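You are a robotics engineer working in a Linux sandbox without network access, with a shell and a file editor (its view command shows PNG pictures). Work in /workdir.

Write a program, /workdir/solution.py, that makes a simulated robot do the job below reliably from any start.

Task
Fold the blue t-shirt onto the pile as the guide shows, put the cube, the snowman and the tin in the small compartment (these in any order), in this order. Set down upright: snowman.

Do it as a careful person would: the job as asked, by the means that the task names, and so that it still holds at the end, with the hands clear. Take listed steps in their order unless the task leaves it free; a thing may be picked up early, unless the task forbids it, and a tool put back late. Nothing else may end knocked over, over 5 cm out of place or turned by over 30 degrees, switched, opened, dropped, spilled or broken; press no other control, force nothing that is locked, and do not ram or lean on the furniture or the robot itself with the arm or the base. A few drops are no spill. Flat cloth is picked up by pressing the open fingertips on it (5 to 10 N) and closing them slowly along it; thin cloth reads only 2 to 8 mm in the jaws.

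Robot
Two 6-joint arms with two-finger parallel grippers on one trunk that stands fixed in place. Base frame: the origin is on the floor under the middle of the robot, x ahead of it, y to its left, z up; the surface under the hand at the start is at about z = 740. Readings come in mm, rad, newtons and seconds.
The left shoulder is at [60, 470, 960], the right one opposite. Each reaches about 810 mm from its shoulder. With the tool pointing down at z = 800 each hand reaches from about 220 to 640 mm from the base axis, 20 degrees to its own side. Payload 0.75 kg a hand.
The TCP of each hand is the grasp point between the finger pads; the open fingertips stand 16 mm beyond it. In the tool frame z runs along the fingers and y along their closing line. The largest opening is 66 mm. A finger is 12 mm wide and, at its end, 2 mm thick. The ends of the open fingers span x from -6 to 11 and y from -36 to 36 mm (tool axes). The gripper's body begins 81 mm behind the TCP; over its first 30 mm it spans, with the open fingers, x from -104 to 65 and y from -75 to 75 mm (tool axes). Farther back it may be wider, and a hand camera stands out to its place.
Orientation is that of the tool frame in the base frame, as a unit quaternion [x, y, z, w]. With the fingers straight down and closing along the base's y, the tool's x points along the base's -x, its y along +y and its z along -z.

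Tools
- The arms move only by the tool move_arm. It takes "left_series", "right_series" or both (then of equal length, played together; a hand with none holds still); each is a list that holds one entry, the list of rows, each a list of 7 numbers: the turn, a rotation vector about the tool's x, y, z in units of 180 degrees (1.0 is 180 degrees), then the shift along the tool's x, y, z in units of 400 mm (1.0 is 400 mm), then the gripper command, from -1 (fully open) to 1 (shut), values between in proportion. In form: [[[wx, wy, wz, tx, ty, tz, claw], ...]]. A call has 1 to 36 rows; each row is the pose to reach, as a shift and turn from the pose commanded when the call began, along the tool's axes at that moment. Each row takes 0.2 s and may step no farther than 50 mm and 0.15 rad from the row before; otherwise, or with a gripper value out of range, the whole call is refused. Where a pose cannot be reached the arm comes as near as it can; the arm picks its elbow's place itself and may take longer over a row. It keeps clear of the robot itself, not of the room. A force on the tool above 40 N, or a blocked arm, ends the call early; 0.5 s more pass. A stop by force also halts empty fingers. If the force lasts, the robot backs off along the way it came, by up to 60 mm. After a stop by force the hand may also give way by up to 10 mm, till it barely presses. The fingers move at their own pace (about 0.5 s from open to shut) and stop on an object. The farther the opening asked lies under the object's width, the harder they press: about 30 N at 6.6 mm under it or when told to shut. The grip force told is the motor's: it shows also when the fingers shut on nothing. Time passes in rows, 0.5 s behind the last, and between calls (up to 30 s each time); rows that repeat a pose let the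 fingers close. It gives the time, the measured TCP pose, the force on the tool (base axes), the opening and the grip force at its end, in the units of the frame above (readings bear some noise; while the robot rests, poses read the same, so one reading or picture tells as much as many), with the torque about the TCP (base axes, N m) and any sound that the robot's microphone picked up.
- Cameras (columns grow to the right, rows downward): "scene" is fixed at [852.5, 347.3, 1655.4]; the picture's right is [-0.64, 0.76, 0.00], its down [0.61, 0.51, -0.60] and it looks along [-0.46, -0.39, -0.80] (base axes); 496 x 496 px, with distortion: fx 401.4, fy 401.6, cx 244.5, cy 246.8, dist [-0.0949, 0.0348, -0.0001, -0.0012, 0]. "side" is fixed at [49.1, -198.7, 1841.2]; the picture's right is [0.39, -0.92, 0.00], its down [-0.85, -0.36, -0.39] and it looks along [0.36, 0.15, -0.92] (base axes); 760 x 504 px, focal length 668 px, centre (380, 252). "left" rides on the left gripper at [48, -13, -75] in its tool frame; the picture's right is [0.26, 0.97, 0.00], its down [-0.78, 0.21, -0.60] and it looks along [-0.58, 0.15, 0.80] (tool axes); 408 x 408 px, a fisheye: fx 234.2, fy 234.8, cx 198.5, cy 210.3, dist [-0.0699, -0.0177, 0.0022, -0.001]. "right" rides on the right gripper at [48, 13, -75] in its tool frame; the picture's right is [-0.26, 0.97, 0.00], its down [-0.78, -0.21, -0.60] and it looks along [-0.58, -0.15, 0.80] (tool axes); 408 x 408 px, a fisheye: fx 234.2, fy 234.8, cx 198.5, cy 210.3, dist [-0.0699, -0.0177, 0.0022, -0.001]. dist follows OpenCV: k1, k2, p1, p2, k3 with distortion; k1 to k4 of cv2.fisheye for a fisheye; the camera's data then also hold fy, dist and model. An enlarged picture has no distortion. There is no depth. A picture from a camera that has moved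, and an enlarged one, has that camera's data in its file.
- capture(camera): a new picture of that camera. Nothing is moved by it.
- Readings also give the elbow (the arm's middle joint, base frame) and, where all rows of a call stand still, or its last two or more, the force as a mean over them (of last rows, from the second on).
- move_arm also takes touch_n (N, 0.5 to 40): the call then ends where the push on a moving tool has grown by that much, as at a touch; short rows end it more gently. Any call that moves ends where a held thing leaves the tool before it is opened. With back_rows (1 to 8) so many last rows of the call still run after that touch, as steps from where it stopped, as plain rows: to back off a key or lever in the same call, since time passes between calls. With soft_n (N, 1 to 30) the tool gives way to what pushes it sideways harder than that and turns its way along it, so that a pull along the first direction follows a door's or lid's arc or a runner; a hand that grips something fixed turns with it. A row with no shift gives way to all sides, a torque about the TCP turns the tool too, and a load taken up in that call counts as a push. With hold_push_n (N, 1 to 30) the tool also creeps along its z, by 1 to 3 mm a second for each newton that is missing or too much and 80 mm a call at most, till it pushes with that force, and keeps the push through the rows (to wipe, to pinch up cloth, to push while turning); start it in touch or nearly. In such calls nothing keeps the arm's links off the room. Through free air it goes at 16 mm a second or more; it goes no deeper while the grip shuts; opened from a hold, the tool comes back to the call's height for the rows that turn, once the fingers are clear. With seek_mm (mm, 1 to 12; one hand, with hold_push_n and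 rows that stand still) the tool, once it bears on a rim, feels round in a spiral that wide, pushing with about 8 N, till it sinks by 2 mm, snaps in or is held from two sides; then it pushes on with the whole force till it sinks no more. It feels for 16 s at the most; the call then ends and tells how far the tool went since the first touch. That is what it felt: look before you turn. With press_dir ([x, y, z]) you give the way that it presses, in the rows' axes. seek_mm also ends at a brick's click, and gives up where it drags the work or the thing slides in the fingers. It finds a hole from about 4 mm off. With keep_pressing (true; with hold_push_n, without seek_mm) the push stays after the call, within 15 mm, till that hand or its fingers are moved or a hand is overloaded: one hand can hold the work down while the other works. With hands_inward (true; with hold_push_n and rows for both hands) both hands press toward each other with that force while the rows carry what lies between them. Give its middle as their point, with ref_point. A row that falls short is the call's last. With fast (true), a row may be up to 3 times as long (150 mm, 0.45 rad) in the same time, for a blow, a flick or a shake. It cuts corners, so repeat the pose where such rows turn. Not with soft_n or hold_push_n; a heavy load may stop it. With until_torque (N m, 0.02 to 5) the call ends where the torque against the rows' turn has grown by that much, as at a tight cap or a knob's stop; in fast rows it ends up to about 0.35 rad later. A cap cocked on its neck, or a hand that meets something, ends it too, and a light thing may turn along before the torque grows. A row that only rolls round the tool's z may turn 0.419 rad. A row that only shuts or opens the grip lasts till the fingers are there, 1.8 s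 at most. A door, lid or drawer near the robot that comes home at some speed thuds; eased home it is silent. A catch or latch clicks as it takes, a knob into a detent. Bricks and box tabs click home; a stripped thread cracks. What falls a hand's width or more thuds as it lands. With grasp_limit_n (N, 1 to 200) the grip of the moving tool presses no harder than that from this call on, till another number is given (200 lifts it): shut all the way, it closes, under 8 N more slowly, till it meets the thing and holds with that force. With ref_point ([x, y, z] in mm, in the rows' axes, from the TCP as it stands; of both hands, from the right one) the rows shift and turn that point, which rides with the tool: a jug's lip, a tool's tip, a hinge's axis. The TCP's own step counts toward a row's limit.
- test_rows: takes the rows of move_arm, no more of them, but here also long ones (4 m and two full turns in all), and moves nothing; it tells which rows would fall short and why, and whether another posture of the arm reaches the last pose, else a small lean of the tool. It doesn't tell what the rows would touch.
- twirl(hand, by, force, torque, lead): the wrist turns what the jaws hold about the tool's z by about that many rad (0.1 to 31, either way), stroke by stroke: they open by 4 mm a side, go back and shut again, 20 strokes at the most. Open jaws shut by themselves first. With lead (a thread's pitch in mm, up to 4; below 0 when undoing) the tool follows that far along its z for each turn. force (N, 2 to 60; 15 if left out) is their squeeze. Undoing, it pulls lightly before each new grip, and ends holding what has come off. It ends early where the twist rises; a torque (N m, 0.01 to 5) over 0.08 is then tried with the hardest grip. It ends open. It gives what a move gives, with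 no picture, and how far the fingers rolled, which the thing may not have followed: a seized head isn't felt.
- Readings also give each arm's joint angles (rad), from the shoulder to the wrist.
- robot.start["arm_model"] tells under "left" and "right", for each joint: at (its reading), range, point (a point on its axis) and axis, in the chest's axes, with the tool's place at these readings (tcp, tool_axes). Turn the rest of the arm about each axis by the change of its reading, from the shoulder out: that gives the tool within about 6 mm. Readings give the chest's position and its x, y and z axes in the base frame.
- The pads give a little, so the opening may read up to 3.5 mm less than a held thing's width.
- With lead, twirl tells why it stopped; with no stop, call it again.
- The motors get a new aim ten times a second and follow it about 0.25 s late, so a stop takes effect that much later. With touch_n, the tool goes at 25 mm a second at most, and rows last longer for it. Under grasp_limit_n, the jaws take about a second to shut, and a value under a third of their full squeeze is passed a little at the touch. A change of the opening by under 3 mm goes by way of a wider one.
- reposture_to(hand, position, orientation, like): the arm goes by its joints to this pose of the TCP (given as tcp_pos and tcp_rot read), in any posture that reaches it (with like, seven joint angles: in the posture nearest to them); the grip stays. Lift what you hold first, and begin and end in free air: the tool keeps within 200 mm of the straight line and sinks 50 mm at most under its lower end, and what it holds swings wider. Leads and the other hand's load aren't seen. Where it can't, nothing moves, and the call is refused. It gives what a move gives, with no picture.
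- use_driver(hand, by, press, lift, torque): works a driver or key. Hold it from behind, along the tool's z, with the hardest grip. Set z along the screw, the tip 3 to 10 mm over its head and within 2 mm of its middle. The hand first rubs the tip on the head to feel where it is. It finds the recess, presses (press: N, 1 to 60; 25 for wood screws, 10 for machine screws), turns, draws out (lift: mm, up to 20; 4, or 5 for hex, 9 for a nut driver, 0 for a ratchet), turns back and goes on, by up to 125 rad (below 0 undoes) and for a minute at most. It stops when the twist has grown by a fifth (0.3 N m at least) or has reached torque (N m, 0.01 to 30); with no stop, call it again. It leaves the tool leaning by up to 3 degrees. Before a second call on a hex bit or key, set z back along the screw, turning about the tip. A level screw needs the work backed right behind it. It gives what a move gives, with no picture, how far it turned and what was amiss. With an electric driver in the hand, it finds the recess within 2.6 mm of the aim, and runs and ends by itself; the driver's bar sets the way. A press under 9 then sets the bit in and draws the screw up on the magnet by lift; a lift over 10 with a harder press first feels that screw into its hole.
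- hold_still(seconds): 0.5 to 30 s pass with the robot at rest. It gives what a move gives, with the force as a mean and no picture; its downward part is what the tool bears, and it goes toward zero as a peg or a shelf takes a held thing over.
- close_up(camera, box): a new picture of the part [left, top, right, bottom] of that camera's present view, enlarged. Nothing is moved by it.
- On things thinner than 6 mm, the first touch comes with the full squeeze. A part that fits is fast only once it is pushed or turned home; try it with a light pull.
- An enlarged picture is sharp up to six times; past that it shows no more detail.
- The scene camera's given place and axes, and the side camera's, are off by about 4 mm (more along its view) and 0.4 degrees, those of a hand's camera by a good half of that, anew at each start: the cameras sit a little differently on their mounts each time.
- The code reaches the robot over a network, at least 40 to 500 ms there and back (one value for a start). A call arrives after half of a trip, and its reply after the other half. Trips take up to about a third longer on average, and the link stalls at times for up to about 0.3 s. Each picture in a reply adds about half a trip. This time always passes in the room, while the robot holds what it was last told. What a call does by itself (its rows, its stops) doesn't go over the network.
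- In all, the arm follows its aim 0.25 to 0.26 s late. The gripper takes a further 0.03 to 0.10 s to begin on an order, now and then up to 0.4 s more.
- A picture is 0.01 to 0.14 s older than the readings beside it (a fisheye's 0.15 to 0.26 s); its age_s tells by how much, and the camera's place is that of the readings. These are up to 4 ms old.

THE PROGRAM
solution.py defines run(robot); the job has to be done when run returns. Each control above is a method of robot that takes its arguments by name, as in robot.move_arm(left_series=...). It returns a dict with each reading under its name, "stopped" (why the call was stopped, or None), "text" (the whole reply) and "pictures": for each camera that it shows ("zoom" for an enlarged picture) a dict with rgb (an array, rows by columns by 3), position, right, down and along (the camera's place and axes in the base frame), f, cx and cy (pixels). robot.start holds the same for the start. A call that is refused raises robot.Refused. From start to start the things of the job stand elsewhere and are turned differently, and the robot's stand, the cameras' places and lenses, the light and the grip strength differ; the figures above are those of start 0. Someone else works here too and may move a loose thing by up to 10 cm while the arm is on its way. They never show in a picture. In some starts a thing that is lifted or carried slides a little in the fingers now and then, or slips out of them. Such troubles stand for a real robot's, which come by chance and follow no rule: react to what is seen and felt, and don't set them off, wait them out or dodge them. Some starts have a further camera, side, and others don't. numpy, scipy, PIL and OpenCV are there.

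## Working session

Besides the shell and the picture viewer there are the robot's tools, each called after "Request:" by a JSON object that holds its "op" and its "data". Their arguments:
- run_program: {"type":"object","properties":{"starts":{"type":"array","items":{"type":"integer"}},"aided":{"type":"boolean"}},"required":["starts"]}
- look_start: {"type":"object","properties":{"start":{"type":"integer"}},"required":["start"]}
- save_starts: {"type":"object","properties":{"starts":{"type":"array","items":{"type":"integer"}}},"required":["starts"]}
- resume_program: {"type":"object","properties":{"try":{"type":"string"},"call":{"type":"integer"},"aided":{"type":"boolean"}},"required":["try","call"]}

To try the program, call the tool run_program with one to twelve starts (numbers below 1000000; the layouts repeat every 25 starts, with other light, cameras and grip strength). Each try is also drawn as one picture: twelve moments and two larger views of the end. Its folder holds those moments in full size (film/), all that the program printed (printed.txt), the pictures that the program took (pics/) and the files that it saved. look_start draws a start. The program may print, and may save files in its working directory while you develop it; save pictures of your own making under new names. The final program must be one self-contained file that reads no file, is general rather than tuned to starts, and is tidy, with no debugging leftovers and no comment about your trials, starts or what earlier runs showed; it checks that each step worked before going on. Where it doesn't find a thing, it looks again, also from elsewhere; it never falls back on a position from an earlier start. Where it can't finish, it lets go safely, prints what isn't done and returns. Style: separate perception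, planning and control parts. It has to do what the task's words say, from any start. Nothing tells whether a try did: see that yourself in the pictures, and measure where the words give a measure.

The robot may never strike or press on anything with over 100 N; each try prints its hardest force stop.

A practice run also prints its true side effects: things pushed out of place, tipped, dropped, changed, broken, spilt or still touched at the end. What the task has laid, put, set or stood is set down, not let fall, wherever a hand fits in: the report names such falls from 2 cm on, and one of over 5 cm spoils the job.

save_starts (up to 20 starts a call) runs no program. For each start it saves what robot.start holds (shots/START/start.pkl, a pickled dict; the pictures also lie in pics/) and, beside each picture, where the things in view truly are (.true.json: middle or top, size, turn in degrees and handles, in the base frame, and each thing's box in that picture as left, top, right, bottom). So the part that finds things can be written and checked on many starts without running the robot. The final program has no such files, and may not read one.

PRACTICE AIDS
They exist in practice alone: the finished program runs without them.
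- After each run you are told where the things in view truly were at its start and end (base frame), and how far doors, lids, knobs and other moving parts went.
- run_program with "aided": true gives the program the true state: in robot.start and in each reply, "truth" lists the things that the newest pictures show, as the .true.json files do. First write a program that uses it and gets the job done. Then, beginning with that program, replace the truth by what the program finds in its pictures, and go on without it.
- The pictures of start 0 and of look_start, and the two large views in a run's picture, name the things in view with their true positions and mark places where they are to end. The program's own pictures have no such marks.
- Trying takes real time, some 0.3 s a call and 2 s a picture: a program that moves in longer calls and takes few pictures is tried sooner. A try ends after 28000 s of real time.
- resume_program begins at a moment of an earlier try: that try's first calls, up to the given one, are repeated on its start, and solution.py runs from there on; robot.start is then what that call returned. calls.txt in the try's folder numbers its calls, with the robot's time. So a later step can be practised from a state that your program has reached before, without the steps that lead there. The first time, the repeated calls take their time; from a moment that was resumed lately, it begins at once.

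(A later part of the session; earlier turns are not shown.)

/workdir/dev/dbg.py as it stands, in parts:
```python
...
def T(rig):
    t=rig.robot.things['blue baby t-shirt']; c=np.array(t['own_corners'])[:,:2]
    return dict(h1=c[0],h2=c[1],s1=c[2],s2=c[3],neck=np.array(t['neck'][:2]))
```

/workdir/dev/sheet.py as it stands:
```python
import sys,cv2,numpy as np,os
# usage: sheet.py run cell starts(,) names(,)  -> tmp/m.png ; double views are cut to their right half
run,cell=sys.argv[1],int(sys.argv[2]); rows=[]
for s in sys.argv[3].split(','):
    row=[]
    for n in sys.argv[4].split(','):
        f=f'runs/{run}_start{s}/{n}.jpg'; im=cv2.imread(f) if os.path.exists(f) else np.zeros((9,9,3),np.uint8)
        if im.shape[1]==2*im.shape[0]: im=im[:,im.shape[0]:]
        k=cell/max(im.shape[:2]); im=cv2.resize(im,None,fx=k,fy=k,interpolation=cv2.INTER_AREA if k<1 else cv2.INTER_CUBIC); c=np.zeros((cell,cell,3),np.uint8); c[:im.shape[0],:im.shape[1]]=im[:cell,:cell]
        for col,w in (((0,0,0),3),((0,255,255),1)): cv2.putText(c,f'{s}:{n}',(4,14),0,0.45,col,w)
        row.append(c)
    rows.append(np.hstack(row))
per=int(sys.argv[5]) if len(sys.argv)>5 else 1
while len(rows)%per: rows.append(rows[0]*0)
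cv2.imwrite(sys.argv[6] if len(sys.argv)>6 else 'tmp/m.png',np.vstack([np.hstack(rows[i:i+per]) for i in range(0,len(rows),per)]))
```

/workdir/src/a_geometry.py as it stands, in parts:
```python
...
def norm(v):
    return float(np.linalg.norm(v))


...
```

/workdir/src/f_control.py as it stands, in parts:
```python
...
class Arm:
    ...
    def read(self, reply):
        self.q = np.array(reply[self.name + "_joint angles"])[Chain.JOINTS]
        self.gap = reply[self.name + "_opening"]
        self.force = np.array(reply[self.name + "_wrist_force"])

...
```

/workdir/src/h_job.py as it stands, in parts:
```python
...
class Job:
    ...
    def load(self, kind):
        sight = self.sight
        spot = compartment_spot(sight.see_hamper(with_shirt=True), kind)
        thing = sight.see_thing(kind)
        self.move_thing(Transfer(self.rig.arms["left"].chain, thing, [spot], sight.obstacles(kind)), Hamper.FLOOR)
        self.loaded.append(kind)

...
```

```bash
cd /workdir && for s in 100 104 107 108 112 101 102 110 111 116 118 123; do echo "== $s $(grep -m1 -B1 -A3 'lay_by_sleeves' runs/018_start$s/log.txt | grep -E 'top1|pinch' | cut -c1-260)"; done; sed -n 1,226p src/e_plan0.py
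```

```text
== 100 [140 t=189.2 real=248] top1 look17 area=25741 hem=[[389, 40, 741], [419, 50, 742]] sl=[[369, 41, 743], [488, 2, 741]] neck=[416, 105, 742] open=0.28 top=795.0
[144 t=202.9 real=296] pinch yaw90/lean25 | r aim=[516, -32, 745] d=[2.0, -4.4, -1.5] rot=[-0.6, -0.1, 0.4] F=[0, -2, 9] gap=2.8 q=[39, 58, 56, 22, 50, -63]
[152 t=221.9 real=434] pinch yaw-5/lean10 | l aim=[370, -39, 743] d=[-1.7, 1.8, -0.4] rot=[0.3, 0.4, 0.2] F=[-3, 8, 6] gap=3.8 q=[62, 61, 48, -8, 67, 62]
== 104 [152 t=207.7 real=271] top1 look19 area=26312 hem=[[494, -35, 741], [524, -48, 742]] sl=[[480, -21, 743], [545, -129, 741]] neck=[557, -4, 742] open=0.28 top=795.0
[156 t=217.9 real=295] pinch yaw61/lean0 | r aim=[537, -172, 742] d=[2.9, -3.5, 1.2] rot=[0.0, -0.1, -0.2] F=[2, 0, 8] gap=2.3 q=[33, 57, 56, -1, 66, -34]
[164 t=236.5 real=437] pinch yaw-6/lean25 | l aim=[415, -47, 745] d=[-1.0, 2.2, -0.6] rot=[0.2, 0.7, 0.7] F=[-5, 6, 9] gap=2.7 q=[61, 63, 48, -24, 61, 69]
== 107 [173 t=264.1 real=355] top1 look24 area=27374 hem=[[539, -64, 741], [569, -75, 742]] sl=[[524, -50, 743], [594, -155, 741]] neck=[601, -30, 742] open=0.28 top=795.0
[177 t=280.0 real=430] pinch yaw75/lean15 | r aim=[604, -204, 744] d=[0.9, -2.5, 1.7] rot=[-0.2, -0.2, 0.2] F=[2, 0, 10] gap=2.5 q=[23, 57, 57, 14, 57, -60]
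[185 t=299.5 real=582] pinch yaw-15/lean30 | l aim=[500, -16, 746] d=[0.1, -2.1, 2.5] rot=[-0.7, 0.2, 0.6] F=[0, 0, 6] gap=4.2 q=[55, 60, 55, -28, 44, 55]
== 108 [170 t=240.7 real=308] top1 look23 area=27613 hem=[[592, -122, 741], [623, -125, 742]] sl=[[573, -114, 743], [669, -195, 741]] neck=[641, -73, 742] open=0.28 top=795.0
[174 t=256.7 real=385] pinch yaw65/lean45 | r aim=[683, -242, 748] d=[-3.0, 2.1, 1.2] rot=[-0.5, -0.2, 1.5] F=[-11, -2, 12] gap=6.5 q=[9, 63, 56, 54, 45, -95]
[183 t=277.4 real=549] pinch yaw-27/lean25 | l aim=[475, -37, 745] d=[0.1, -0.8, 1.8] rot=[-0.3, -0.1, 0.4] F=[2, 0, 8] gap=2.9 q=[54, 63, 48, -15, 50, 36]
== 112 [155 t=219.6 real=295] top1 look20 area=25932 hem=[[536, -14, 741], [567, -24, 742]] sl=[[520, -2, 743], [595, -103, 741]] neck=[596, 23, 742] open=0.28 top=795.0
[159 t=230.9 real=323] pinch yaw80/lean20 | r aim=[586, -139, 745] d=[1.3, -3.2, -2.1] rot=[-0.7, 0.1, 0.3] F=[-6, -3, 6] gap=2.0 q=[26, 63, 45, 18, 62, -63]
[167 t=255.4 real=526] pinch yaw-27/lean20 | l aim=[463, -17, 745] d=[-0.6, 0.1, 2.0] rot=[-0.2, 0.2, 0.2] F=[3, -3, 9] gap=3.7 q=[53, 60, 52, -11, 50, 33]
== 101 [173 t=234.8 real=312] top1 look22 area=26248 hem=[[400, -70, 741], [429, -84, 742]] sl=[[386, -56, 743], [447, -166, 741]] neck=[464, -41, 742] open=0.29 top=795.0
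[177 t=250.5 real=394] pinch yaw62/lean0 | r aim=[431, -207, 742] d=[-2.1, -2.6, -3.3] rot=[-0.3, 0.2, 0.3] F=[0, 0, 8] gap=7.5 q=[34, 39, 93, 0, 51, -26]
== 102 [173 t=235.1 real=303] top1 look25 area=25559 hem=[[462, -107, 741], [494, -102, 742]] sl=[[442, -103, 743], [554, -160, 741]] neck=[499, -47, 742] open=0.28 top=795.0
[177 t=250.5 real=368] pinch yaw101/lean0 | r aim=[566, -203, 742] d=[-0.4, -0.5, -2.0] rot=[-0.2, 0.0, 0.2] F=[3, 1, 8] gap=2.8 q=[26, 59, 51, 3, 69, -72]
== 110 [155 t=204.3 real=279] top1 look19 area=26280 hem=[[386, -97, 741], [417, -105, 742]] sl=[[370, -86, 743], [450, -182, 741]] neck=[444, -57, 742] open=0.28 top=795.0
[159 t=219.0 real=345] pinch yaw73/lean0 | r aim=[440, -232, 742] d=[-1.9, -0.7, 0.5] rot=[-0.2, 0.1, 0.1] F=[-2, 0, 12] gap=7.6 q=[34, 38, 94, -3, 48, -37]
== 111 [183 t=284.9 real=349] top1 look24 area=24951 hem=[[342, -50, 741], [373, -41, 742]] sl=[[322, -49, 743], [441, -90, 741]] neck=[370, 14, 742] open=0.28 top=795.0
[187 t=301.9 real=418] pinch yaw107/lean0 | r aim=[466, -131, 742] d=[-3.6, -3.5, -5.6] rot=[-0.3, 0.8, -0.2] F=[-2, -2, 2] gap=1.2 q=[40, 50, 71, -3, 62, -65]
== 116 [171 t=248.4 real=324] top1 look22 area=26155 hem=[[447, -83, 741], [479, -84, 742]] sl=[[429, -75, 743], [527, -152, 741]] neck=[495, -31, 742] open=0.28 top=795.0
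[175 t=264.6 real=406] pinch yaw91/lean0 | r aim=[539, -209, 742] d=[2.1, -0.9, 4.0] rot=[0.3, -0.2, -0.0] F=[0, 0, 12] gap=2.1 q=[32, 54, 63, -4, 61, -61]
== 118 [168 t=240.9 real=308] top1 look23 area=24674 hem=[[369, -104, 741], [401, -105, 742]] sl=[[351, -96, 743], [450, -173, 741]] neck=[417, -52, 742] open=0.28 top=795.0
[172 t=256.3 real=376] pinch yaw87/lean0 | r aim=[447, -207, 742] d=[-0.6, -3.2, -2.6] rot=[-0.3, -0.0, -0.5] F=[2, 0, 6] gap=1.8 q=[32, 39, 92, 1, 48, -53]
== 123 [171 t=226.9 real=294] top1 look22 area=25674 hem=[[414, -82, 741], [446, -78, 742]] sl=[[394, -78, 743], [506, -136, 741]] neck=[452, -23, 742] open=0.28 top=795.0
[175 t=241.7 real=367] pinch yaw102/lean0 | r aim=[506, -186, 742] d=[0.3, 0.0, 1.9] rot=[0.1, -0.2, 0.2] F=[-1, 1, 12] gap=2.7 q=[31, 54, 62, 3, 67, -67]
# ======================================================================================================================
# Planning: postures
# ======================================================================================================================

ROW_SECONDS, ROW_EASY_TURN = 0.2, 0.135


class Step:
    """A waypoint of one hand. What is left out stays as it is; `press` is the force to bear on what lies below."""

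    def __init__(self, position=None, rotation=None, opening=None, press=0.0, speed=230.0, seconds=0.0):
        self.position = None if position is None else np.array(position, float)
        self.rotation, self.opening, self.press, self.speed, self.seconds = rotation, opening, press, speed, seconds


def bearing(chain, position):
    """The heading from an arm's shoulder to a point."""
    return heading(np.asarray(position)[:2] - chain.shoulder[:2])


def posture_guess(chain, position, rotation):
    """Joint angles with the elbow up, near those for this pose."""
    toward, sense = bearing(chain, position), chain.axes[0, 2]
    yaw = heading(-left_of(rotation[:2, 1]))
    return np.array([sense * np.radians(toward), 0.3, 1.6, 0.0, 1.1, -sense * np.radians(wrap(yaw - toward))])


def hidden_share(chain, q, eye, points):
    """The share of the points that an arm in this posture hides from the eye."""
    tip, rot, _, joints = chain.forward(q)
    body = tip - 125 * rot[:, 2]
    parts = [(joints[0] - 60 * UP, joints[1], 70), (joints[1], joints[2], 55), (joints[2], joints[4], 55),
             (joints[4], body, 70), (body, body - 50 * rot[:, 0], 90), (body, tip, 45)]
    rays = unit(points - eye)
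    hidden = np.zeros(len(points), bool)
    for a, b, radius in parts:
        offsets = np.linspace(a, b, 8) - eye
        hidden |= ((offsets ** 2).sum(1) - (rays @ offsets.T) ** 2 < radius ** 2).any(1)
    return hidden.mean()


def rest_pose(chain, hand, eye, points):
    """A pose beside the work from which the arm hides the least of these points."""
    bearings = (0, 30, 60, 90, 115) if hand == "left" else (0, 20, 40)
    options = []
    for toward in bearings:
        for radius, z in ((250, 940), (430, 920)):
            position = at(chain.shoulder[:2] + radius * direction(toward), z)
            q = chain.inverse(position, tool(toward), posture_guess(chain, position, tool(toward)))
            options.append((hidden_share(chain, q, eye, points) + abs(toward) * 2e-4, position, tool(toward)))
    return min(options, key=lambda option: option[0])[1:]


def clearance(arms, poses):
    """The room between the two arms at these poses, given by hand."""
    (a, a_radii), (b, b_radii) = [arms[hand].chain.balls(*poses[hand]) for hand in HANDS]
    return (np.linalg.norm(a[:, None] - b, axis=-1) - a_radii[:, None] - b_radii).min()


def kept_apart(arms, ways, room=14.0):
    """Tips the hands of two lists of Steps away from each other wherever they would come too close."""
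    for pair in zip(*[ways[hand] for hand in HANDS]):
        axis = at(left_of(unit((pair[0].position - pair[1].position)[:2])), 0)
        for angle in np.radians(np.arange(0, 25, 1.0)):
            poses = {hand: (step.position, turn(SIDE[hand] * angle * axis) @ step.rotation)
                     for hand, step in zip(HANDS, pair)}
            if clearance(arms, poses) > room:
                break
        for hand, step in zip(HANDS, pair):
            step.rotation = poses[hand][1]
    return ways


def leaned(chain, position, rotation):
    """The rotation, pitched about its closing line just as far as the arm needs to reach the position."""
    options = [rotation @ turn([0, np.radians(sense * lean), 0]) for lean in np.arange(0, 46, 2.5) for sense in (-1, 1)]
    strains = chain.strain(np.asarray(position, float), np.array(options)[:, :, 2])
    return options[np.maximum(strains, 0).argmin()]


def tilted(chain, position, yaw, lean=0.0):
    """The hand at this yaw, leaning away from its shoulder by as near to `lean` as the arm can."""
    toward = direction(bearing(chain, position))
    leans = np.radians(np.arange(-15.0, 80.0, 0.5))
    strains = chain.strain(np.asarray(position, float), np.c_[np.outer(np.sin(leans), toward), -np.cos(leans)])
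    best = leans[(np.maximum(strains, 0) + 0.01 * np.abs(leans - np.radians(lean))).argmin()]
    return turn(-best * at(left_of(toward), 0)) @ tool(yaw)


def eased(chain, position, rotation):
    """The rotation, tipped toward or away from the shoulder just as far as the arm needs to reach the position."""
    axis = at(left_of(direction(bearing(chain, position))), 0)
    angles = np.radians([sense * angle for angle in np.arange(0, 50, 1.5) for sense in (-1, 1)])
    options = np.array([turn(angle * axis) @ rotation for angle in angles])
    return options[np.maximum(chain.strain(np.asarray(position, float), options[:, :, 2]), 0).argmin()]


def yaw_of(rotation):
    """The yaw that a leaning hand has once it is set upright."""
    axis = np.cross(rotation[:, 2], -UP)
    return heading(-(turn(unit(axis) * np.arccos(np.clip(-rotation[2, 2], -1, 1))) @ rotation)[:, 0])


def lean_of(rotation):
    return float(np.degrees(np.arccos(np.clip(-rotation[2, 2], -1, 1))))


class Grip:
    """Where to take hold: the point, the heading to close along and how far that may be off, and the opening.

    With `scoop` the fingers slant toward that heading by so many degrees. The hand goes on to `end` as it closes.
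    """

    def __init__(self, point, closing, opening, slack=20.0, z=TABLE + 2, scoop=0.0, yaw=None):
        self.point, self.closing, self.opening = np.array(point[:2], float), closing, opening
        self.slack, self.z, self.scoop, self.yaw = slack, z, scoop, yaw
        self.end, self.rotation = self.point, None

    @classmethod
    def on_edge(cls, edge, inward, bite, margin=7.0, **more):
        """One finger lands `bite` inside a cloth's edge and stays there while the other sweeps the edge up to it."""
        grip = cls(edge + (bite - margin) / 2 * inward, heading(inward), bite + margin, **more)
        grip.opening /= np.cos(np.radians(grip.scoop))
        grip.end = edge + (bite - 2) * inward
        return grip

    def deeper(self):
        """The same grip with a larger bite."""
        grip, inward = copy.copy(self), unit(self.end - self.point)
        grip.point, grip.end, grip.opening = self.point + 5 * inward, self.end + 9 * inward, self.opening + 8
        return grip

    def options(self, chain, guide):
        """Rotations of the hand for this grip, the best first, each with its cost."""
        position, options = at(self.point, self.z), []
        pitches = np.arange(-35.0, 46.0, 5.0)
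        for offset in np.arange(-self.slack, self.slack + 1, 5.0):
            slant = turn(-np.radians(self.scoop) * at(direction(self.closing + offset + 90), 0))
            for yaw in (self.closing + offset + 90, self.closing + offset - 90):
                if self.yaw is not None and abs(wrap(yaw - self.yaw)) > 90:
                    continue
                roll = abs(wrap(yaw - bearing(chain, position)))
                fingers = np.c_[np.outer(np.sin(np.radians(pitches)), direction(yaw)), -np.cos(np.radians(pitches))]
                for pitch, strain in zip(pitches, chain.strain(position, fingers @ slant.T)):
                    cost = 20 * max(strain, 0) + 0.4 * abs(pitch) + 0.5 * abs(offset) + 0.15 * roll
                    options.append((cost + 3 * max(0, roll - 120), yaw, pitch, slant))
        options.sort(key=lambda option: option[0])
        options = [(cost, slant @ tool(yaw, pitch)) for cost, yaw, pitch, slant in options[:150]]
        return [(cost + 3 * max(-guide.room(*chain.balls(position, rotation)), 0), rotation)
                for cost, rotation in options]


def orient_grips(arms, grips, guide):
    """Gives each Grip its rotation, such that two hands stay clear of each other. Returns the cost."""
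    options = {hand: grip.options(arms[hand].chain, guide) for hand, grip in grips.items()}
    if len(grips) == 1:
        (hand, grip), = grips.items()
        cost, grip.rotation = min(options[hand], key=lambda option: option[0])
        return cost
    balls = {hand: [arms[hand].chain.balls(at(grips[hand].end, grips[hand].z), rotation) for _, rotation in choice]
             for hand, choice in options.items()}
    left, right = [np.array([centres for centres, _ in balls[hand]], np.float32) for hand in HANDS]
    radii = balls["left"][0][1]
    rooms = np.array([(np.linalg.norm(one[:, None] - right[:, None], axis=-1) - radii[:, None] - radii).min((1, 2))
                      for one in left])
    costs = np.add.outer(*[[cost for cost, _ in options[hand]] for hand in HANDS]) + 8 * np.maximum(18 - rooms, 0)
    for hand, index in zip(HANDS, np.unravel_index(costs.argmin(), costs.shape)):
        grips[hand].rotation = options[hand][index][1]
    return costs.min()


def glide_steps(arms, ways, speed, lean):
    """One Step a row for each hand along its way, a list of (position, yaw); the hands lean as their reach asks."""
    count = max(map(len, ways.values()))
    marks = np.linspace(0, count, 12 * count + 1)
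    poses, cost = {}, np.full(len(marks) - 1, 1e-6)
    for hand, way in ways.items():
        arm = arms[hand]
        knots = np.array([[*arm.position, yaw_of(arm.rotation)]] + [[*position, yaw] for position, yaw in way])
        toward = np.array([bearing(arm.chain, knot) for knot in knots])
        knots[:, 3] = toward + wrap(knots[:, 3] - toward)
        path = np.array([np.interp(marks, np.arange(len(knots)), column) for column in knots.T]).T
        shifts = np.linalg.norm(np.diff(path[:, :3], axis=0), axis=1)
        rotations = [tilted(arm.chain, point[:3], point[3], lean) for point in path]
        mismatch = turn_vector(rotations[0].T @ arm.rotation)
        fading = np.clip(1 - np.r_[0, np.cumsum(shifts + 1e-3)] / min(90.0, shifts.sum() + 1e-3), 0, 1)
        rotations = [rotation @ turn(share * mismatch) for rotation, share in zip(rotations, fading)]
        turns = np.array([norm(turn_vector(a.T @ b)) for a, b in zip(rotations, rotations[1:])])
        cost = np.maximum(cost, np.maximum(shifts / (speed * ROW_SECONDS), turns / ROW_EASY_TURN))
        poses[hand] = path[:, :3], rotations
    clock = np.r_[0, np.cumsum(cost)]
    ticks = np.interp(np.linspace(0, clock[-1], int(np.ceil(clock[-1])) + 1)[1:], clock, np.arange(len(marks)))
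    steps = {hand: [] for hand in ways}
    for tick in ticks:
        k = min(int(tick), len(marks) - 2)
        for hand, (path, rotations) in poses.items():
            rotation = rotations[k] @ turn((tick - k) * turn_vector(rotations[k].T @ rotations[k + 1]))
            steps[hand].append(Step(path[k] + (tick - k) * (path[k + 1] - path[k]), rotation))
    return steps


def view_pose(chain, target, height, closest=150.0, guide=None):
    """A pose from which the hand's camera looks down on the target, past the fingers, as steeply as it can."""
    toward = bearing(chain, target)
    for back in np.arange(closest, 600, 10.0):
        eye = at(np.asarray(target)[:2] - back * direction(toward), TABLE + height)
        rotation = tool(toward, np.degrees(np.arctan2(back, height)) - 5)
        position = eye - rotation @ (48, 0, -91)
        clear = guide is None or guide.room(*chain.balls(position, rotation)) > 15
        if clear and chain.strain(position, rotation[:, 2]) < -8:
            break
    return position, rotation


def calibration_poses(chain, hand):
    """Varied poses low over the table, from which the hand's camera sees bare wood."""
    poses = []
    for x, y, z, twist, pitch in ((400, 230, 900, 0, 0), (320, 190, 880, -65, 0), (480, 170, 890, 10, 30),
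                                  (430, 110, 880, 70, 0), (330, 0, 880, -40, 25), (470, 40, 890, 20, 35),
                                  (380, 90, 870, -70, 10), (520, 260, 890, 55, 15)):
        position = np.array([x, SIDE[hand] * y, z], float)
        rotation = tool(bearing(chain, position) + SIDE[hand] * twist, pitch)
        poses.append((position, leaned(chain, position, rotation)))
    return poses
```

```bash
cd /workdir && python3 dev/sheet.py 018 220 110,116,118 top2,top3,top4,top5,top6,top7,top8,top9 1 tmp/m.png; python3 dev/sheet.py 018 220 102,104,111,116,118,123 top9,top10,top11,top12,top13,top14 1 tmp/m2.png; grep -n -B3 -A1 "passed its limit" runs/018_start116/log.txt | cut -c1-250 | head -30; sed -n 1,60p dev/u15.py | cut -c1-260
```

```text
66-[300 t=508.5 real=2187] top5 look34 area=58424 hem=[[310, -200, 747], [418, -36, 742]] sl=[[331, 204, 742], [540, -74, 746]] neck=[452, 125, 742] open=0.63 top=765.0
67-hem False
68-[300 t=508.5 real=2187] lay_by_sleeves
69:!! play: Halted('stopped in row 9 (right hand): the force on the tool passed its limit at 40 N (the readings are from after the stop); the commanded pose is now the measured one')
70-[305 t=520.3 real=2202] free_hands
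--
99-[443 t=802.7 real=3454] top9 look48 area=62370 hem=[[314, -198, 743], [413, -32, 742]] sl=[[311, 215, 744], [545, -113, 744]] neck=[488, 97, 742] open=0.68 top=766.0
100-hem False
101-[443 t=802.7 real=3454] lay_by_sleeves
102:!! play: Halted('stopped in row 7 (right hand): the force on the tool passed its limit at 40 N (the readings are from after the stop); the commanded pose is now the measured one')
103-[448 t=813.6 real=3466] free_hands
--
114-[470 t=838.7 real=3494] top10 look53 area=62152 hem=[[314, -198, 743], [413, -32, 742]] sl=[[311, 215, 744], [545, -113, 744]] neck=[488, 97, 742] open=0.68 top=766.0
115-hem False
116-[470 t=838.7 real=3494] lay_by_sleeves
117:!! play: Halted('stopped in row 8 (right hand): the force on the tool passed its limit at 40 N (the readings are from after the stop); the commanded pose is now the measured one')
118-[475 t=850.2 real=3505] free_hands
119-[483 t=856.6 real=3517] top11 look54 area=62256 hem=[[312, -198, 743], [413, -32, 742]] sl=[[311, 215, 744], [545, -113, 744]] neck=[488, 97, 742] open=0.68 top=766.0
120-hem False
121-[483 t=856.6 real=3517] lay_by_sleeves
122:!! play: Halted('stopped in row 7 (right hand): the force on the tool passed its limit at 40 N (the readings are from after the stop); the commanded pose is now the measured one')
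123-[488 t=867.9 real=3527] free_hands
124-[496 t=874.3 real=3539] top12 look55 area=62231 hem=[[312, -198, 743], [413, -32, 742]] sl=[[311, 215, 744], [545, -113, 744]] neck=[488, 97, 742] open=0.68 top=766.0
125-hem False
126-[496 t=874.3 real=3539] lay_by_sleeves
127:!! play: Halted('stopped in row 6 (right hand): the force on the tool passed its limit at 40 N (the readings are from after the stop); the commanded pose is now the measured one')
128-!! pinch: RuntimeError('too many troubles')
--
134-           ~^^^^^^^^
135-  File "solution.py", line 1476, in play
def by_sleeves(rig,shirt,near,y0,tag,variant):
    tips=shirt.tips(); c=shirt.points.mean(0); tip,inw=max(tips,key=lambda t:norm(t[0]-c)-0.25*(t[0]-c)[1]); x=near+150
    if len(shirt.points)>55000: tip,inw=max(tips,key=lambda t:-0.8*t[0][0]-t[0][1] if t[0][1]<shirt.points[:,1].min()+55 else -1e9)
    L,R=rig.arms['left'],rig.arms['right']
    rig.move(left=Step([330,380+y0,1000],tool(-30,30)))
    if not pinch(rig,dict(right=Grip(tip+15*inw,heading(inw)+90,46,30)),hover=45): return let_go(rig,dict(right=[60*UP]))
    rig.glide(right=[(R.position+90*UP,yaw_of(R.rotation)),([x,y0,1050],50),([x-20,y0+130,1190],60),([x-20,y0+170,1080],60),([x,y0+50,1030],55),([x,y0-230,950],35)])
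    c=np.array([x,y0+40.]); V=look_down(rig,c,170,330,('left',),1); s=Shirt(Grid.around(c,170),V); tip=s.points[s.points[:,1].argmax()]; inw=s.inward(tip)
    pinch(rig,dict(left=Grip(tip+13*inw,heading(inw)+90,36,45))); hang_and_lay(rig,near,y0,variant)
def hang_and_lay(rig,near,y0,pull):
    L,R=rig.arms['left'],rig.arms['right']; span=min(norm(L.position-R.position)+30,310)
    rig.glide(lean=15,left=[(L.position+60*UP,yaw_of(L.rotation)),([near+270,y0+span/2,1040],-60)],right=[(R.position+40*UP,35),([near+270,y0-span/2,1040],60)])
    span=stretch(rig,430)
    rig.glide(lean=15,**abreast(rig,[(near+320,y0,990),(near+180,y0,830),(near+50,y0,756)],span))
    if pull is not None:
        p=L.position; y=yaw_of(L.rotation); d=np.array([*pull,0.])
        rig.glide(speed=130,lean=15,left=[(p+0.25*d+30*UP,y),(p+0.7*d+25*UP,y+20),(p+d-4*UP,y+35)])
    let_go(rig,{h:[(0,SIDE[h]*15,60)] for h in HANDS},35)
def sleeve_profile(shirt,side):
    edge=shirt.width/2; vs=np.arange(edge+7,edge+62,2.); us=np.array([shirt.along(side*v)[0] for v in vs]); ok=~np.isnan(us); vs,us=vs[ok],us[ok]
    rise=np.maximum.accumulate(us)-us; k=rise.argmax(); notch=us[:k+1].argmax()
    return rise[k],vs[notch]-edge,shirt.frame.world(us[k],side*vs[k])
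def retake(rig,shirt,near,y0):
    grips={}; F=shirt.frame
    for side in (1,-1):
        hand='left' if side*F.across[1]>0 else 'right'; rise,notch,apex=sleeve_profile(shirt,side)
        if rise>2.5: grips[hand]=Grip.on_edge(apex,shirt.inward(apex),15,slack=15)
        else:
            sl=shirt.sleeve(side); tip=F.world(*sl[(sl[:,0]+0.7*side*sl[:,1]).argmax()]); inw=shirt.inward(tip); grips[hand]=Grip(tip+13*inw,heading(inw)+90,36,45)
    if not pinch(rig,grips): return let_go(rig,{h:[60*UP] for h in HANDS})
    hang_and_lay(rig,near,y0,None)
def by_shoulders(rig,shirt,collar,near,y0,tag):
    grips={}; F=(collar or shirt).frame
    for side in (1,-1):
        hand='left' if side*F.across[1]>0 else 'right'
        if collar:
            v=side*(112 if hand=='left' else 128); grips[hand]=Grip.on_edge(F.world(collar.along(v)[1],v),direction(F.angle+180+side*25),14,slack=20)
        else:
            rise,notch,_=sleeve_profile(shirt,side); v=side*(shirt.width/2+(12 if rise>1.5 else 17)); p=F.world(shirt.along(v)[0],v)
            slope=(shirt.along(v+side*8)[0]-shirt.along(v-side*4)[0])/12; inw=unit(F.along-side*F.across*np.clip(slope,-0.3,0.35))
            grips[hand]=Grip.on_edge(p,inw,14 if rise>1.5 else 17,slack=15)
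    if not pinch(rig,grips): return let_go(rig,{h:[60*UP] for h in HANDS})
    L,R=rig.arms['left'],rig.arms['right']; span=min(norm(L.position-R.position),265)
    ways=abreast(rig,[(near+100,y0,1000),(near+5,y0,1100)],span)
    rig.glide(lean=15 if collar else 0,**{h:[(rig.arms[h].position+50*UP,yaw_of(rig.arms[h].rotation))]+w for h,w in ways.items()})
    span=stretch(rig,span+50,6)
    rig.glide(lean=15 if collar else 0,**abreast(rig,[(near-25,y0,1060),(near+60,y0,1000),(near+190,y0,830),(near+(290 if collar else 280),y0,750)],span))
    lay_off(rig,{h:np.array([1.,0]) for h in HANDS},28)
def arc(rig,hand,start,end,height,count=8,over=0,twist=np.zeros(3)):
    arm=rig.arms[hand]; steps=[]
    for a in np.arange(1,count+1)/count*np.pi:
        p=start+(end-start)*(1-np.cos(a))/2+(UP*height+over*at(unit((end-start)[:2]),0))*np.sin(a); steps.append(Step(p,eased(arm.chain,p,turn(twist*a/np.pi)@arm.rotation),speed=150))
    return steps
def see_hamper(rig,guess,name,with_shirt=False):
    V=look_down(rig,np.array(guess),215,400,('right',),1); keep(name,dict(V=[[p.__dict__ for p in v] for v in V],things=dict(rig.robot.things)))
    g=Grid.around(guess,220,0.8); save(name,bright(g.view(V[0],790 if with_shirt else 764)[0]))
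    H=Hamper(V[0],pile_place(V[0],Grid.around(guess,230,2.0),with_shirt)); H.views=V[0]; log(rig,f'{name} {r0(H.origin)} {H.angle:.1f} c={H.contrast:.2f}'); return H
def slide(rig,H,poses):
    R=rig.arms['right']; total=poses[-1][2]-H.angle
    options=[H.angle-90,H.angle+90]; yaw=min(options,key=lambda y:max(abs(wrap(y-20)),abs(wrap(y-20)+total)))
```

View /workdir/tmp/m.png

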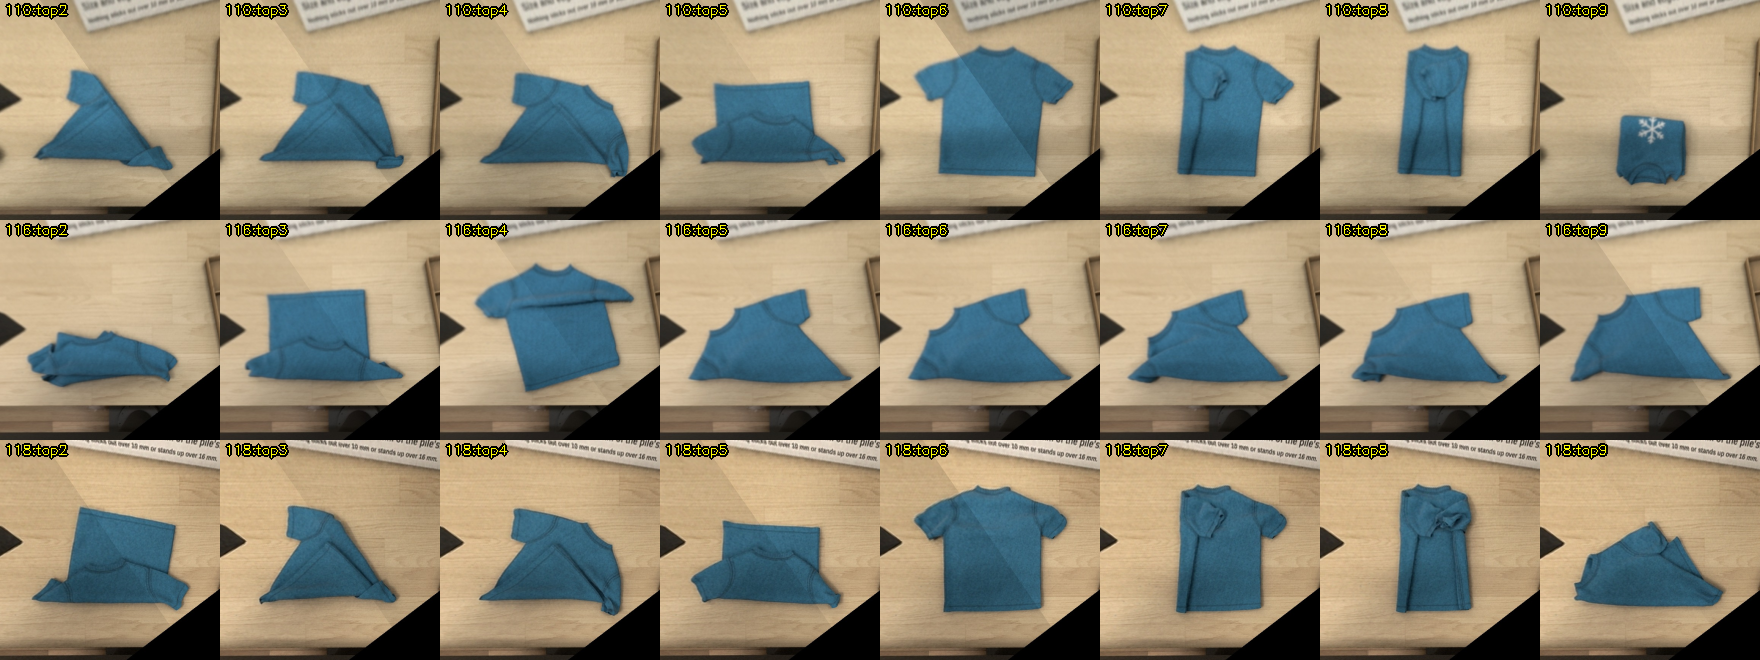

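View /workdir/tmp/m2.png

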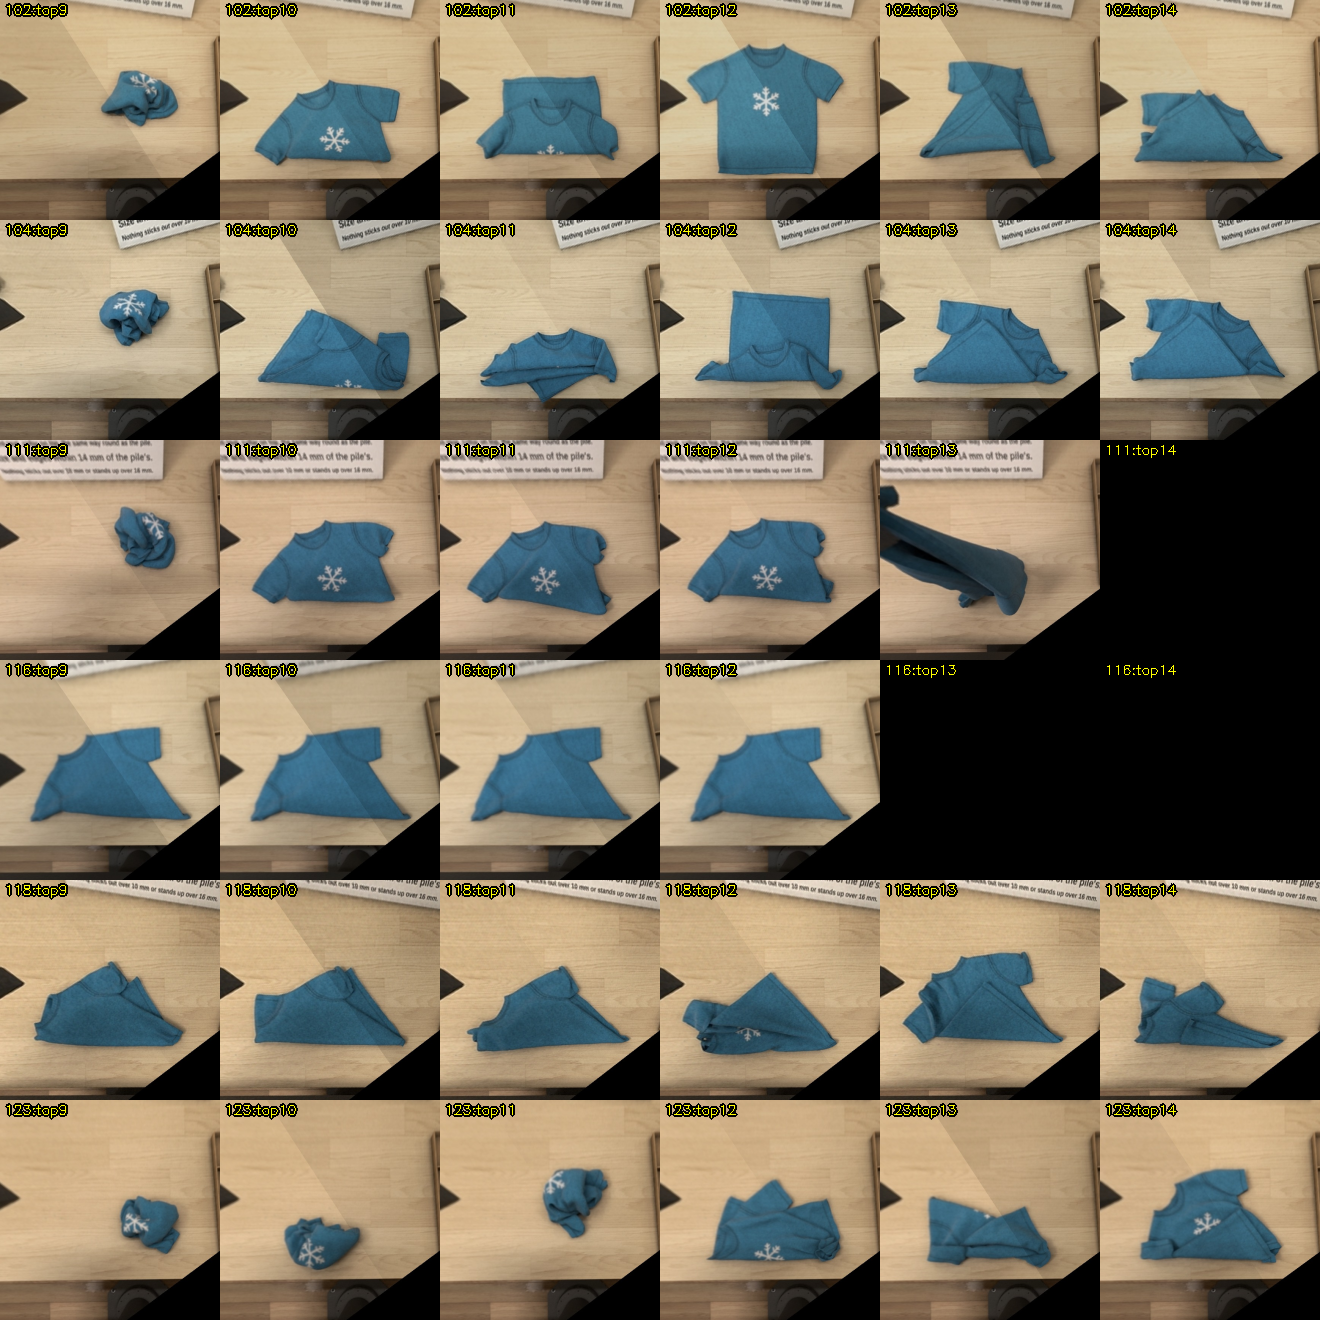

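```bash
cd /workdir && cat > dev/q18.py <<'E'
import pickle,glob,sys,numpy as np
exec(open('src/a_geometry.py').read())
run=sys.argv[1]
for s in sys.argv[2].split(','):
    for f in sorted(glob.glob(f'runs/{run}_start{s}/look*.pkl')):
        d=pickle.load(open(f,'rb')); T=d['things']; t=T.get('blue baby t-shirt')
        if f.endswith('001.pkl') and s=='100': print(T.get('folded teal baby t-shirt'),T.get('folded red baby t-shirt'),t,sep='\n')
        if t and t['lies_open']<0.5 and t['top_z']<900 and int(f[-7:-4])>18:
            c=np.array(t['corners'])[:,:2]; key=str(c)
            if key!=globals().get('last'): print(s,f[-7:-4],'open',t['lies_open'],'top',t['top_z'],'size',t.get('size'),'sides',np.round(np.linalg.norm(c-np.roll(c,1,0),axis=1)))
            last=key
E
python3 dev/q18.py 018 100,101,107,110,108,112; grep -h "collar" runs/01[345]_start*/log.txt | cut -c1-120 | head -30; grep -n "class Collar\|def collar\|def find_collar" -r dev | head
```

```text
{'name': 'folded teal baby t-shirt', 'centre': [409.0, -367.0, 774.0], 'size': [163.0, 178.0, 20.0], 'yaw': -106.0, 'tilt': 0, 'foot_top_z': [764.0, 784.0]}
{'name': 'folded red baby t-shirt', 'centre': [417.0, -374.0, 754.0], 'size': [163.0, 178.0, 20.0], 'yaw': -109.0, 'tilt': 0, 'foot_top_z': [742.0, 766.0]}
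{'name': 'blue baby t-shirt', 'centre': [438.0, 39.0, 760.0], 'corners': [[373.0, 142.0, 761.0], [377.0, -41.0, 742.0], [506.0, -52.0, 762.0], [429.0, 155.0, 751.0]], 'top_z': 795.0, 'own_corners': [[389.0, 40.0, 741.0], [419.0, 50.0, 742.0], [369.0, 41.0, 743.0], [488.0, 2.0, 741.0]], 'lies_open': 0.28, 'neck': [416.0, 105.0, 742.0]}
100 023 open 0.31 top 777.0 size None sides [183. 150. 165. 146.]
100 027 open 0.31 top 818.0 size None sides [170. 145. 166. 147.]
100 028 open 0.31 top 818.0 size None sides [171. 146. 166. 147.]
100 030 open 0.32 top 812.0 size None sides [178. 149. 166. 149.]
100 039 open 0.32 top 812.0 size None sides [179. 149. 166. 149.]
100 041 open 0.33 top 812.0 size None sides [165. 149. 179. 149.]
101 019 open 0.29 top 795.0 size None sides [183. 130. 220.  58.]
101 030 open 0.31 top 778.0 size None sides [186. 135. 174. 148.]
101 034 open 0.32 top 818.0 size None sides [159. 143. 176. 157.]
101 035 open 0.32 top 818.0 size None sides [163. 143. 175. 156.]
101 037 open 0.35 top 819.0 size None sides [191. 140. 176. 148.]
101 051 open 0.35 top 817.0 size None sides [176. 149. 191. 141.]
107 019 open 0.28 top 795.0 size None sides [183. 130. 220.  58.]
107 030 open 0.33 top 775.0 size None sides [180. 155. 171. 145.]
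107 034 open 0.31 top 820.0 size None sides [172. 136. 171. 158.]
107 035 open 0.31 top 819.0 size None sides [173. 137. 171. 159.]
107 037 open 0.32 top 812.0 size None sides [193. 137. 165. 157.]
107 040 open 0.32 top 812.0 size None sides [194. 137. 165. 157.]
107 048 open 0.32 top 812.0 size None sides [139. 165. 158. 192.]
110 019 open 0.28 top 795.0 size None sides [182. 129. 220.  57.]
110 024 open 0.46 top 772.0 size None sides [355.  66. 306. 248.]
110 041 open 0.31 top 775.0 size None sides [164. 138. 160. 159.]
110 045 open 0.31 top 818.0 size None sides [144. 157. 164. 160.]
110 046 open 0.3 top 818.0 size None sides [145. 156. 164. 159.]
110 048 open 0.31 top 814.0 size None sides [153. 157. 164. 159.]
110 054 open 0.31 top 814.0 size None sides [154. 157. 164. 159.]
110 059 open 0.32 top 813.0 size None sides [163. 160. 155. 156.]
108 019 open 0.28 top 795.0 size None sides [182. 129. 220.  58.]
108 029 open 0.29 top 778.0 size None sides [140. 170. 149. 162.]
112 019 open 0.28 top 795.0 size None sides [183. 130. 220.  57.]
112 026 open 0.32 top 776.0 size None sides [184. 157. 165. 146.]
    if collar and abs(wrap(collar.frame.angle))<50: by_shoulders(rig,s,collar,near,y0,f'g{k}')
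```

```bash
cd /workdir && python3 dev/sheet.py 018 420 100,101,107,110 pile0,pile0_low,pile1_low,final 1 tmp/m.png
```

```text
(no output)
```

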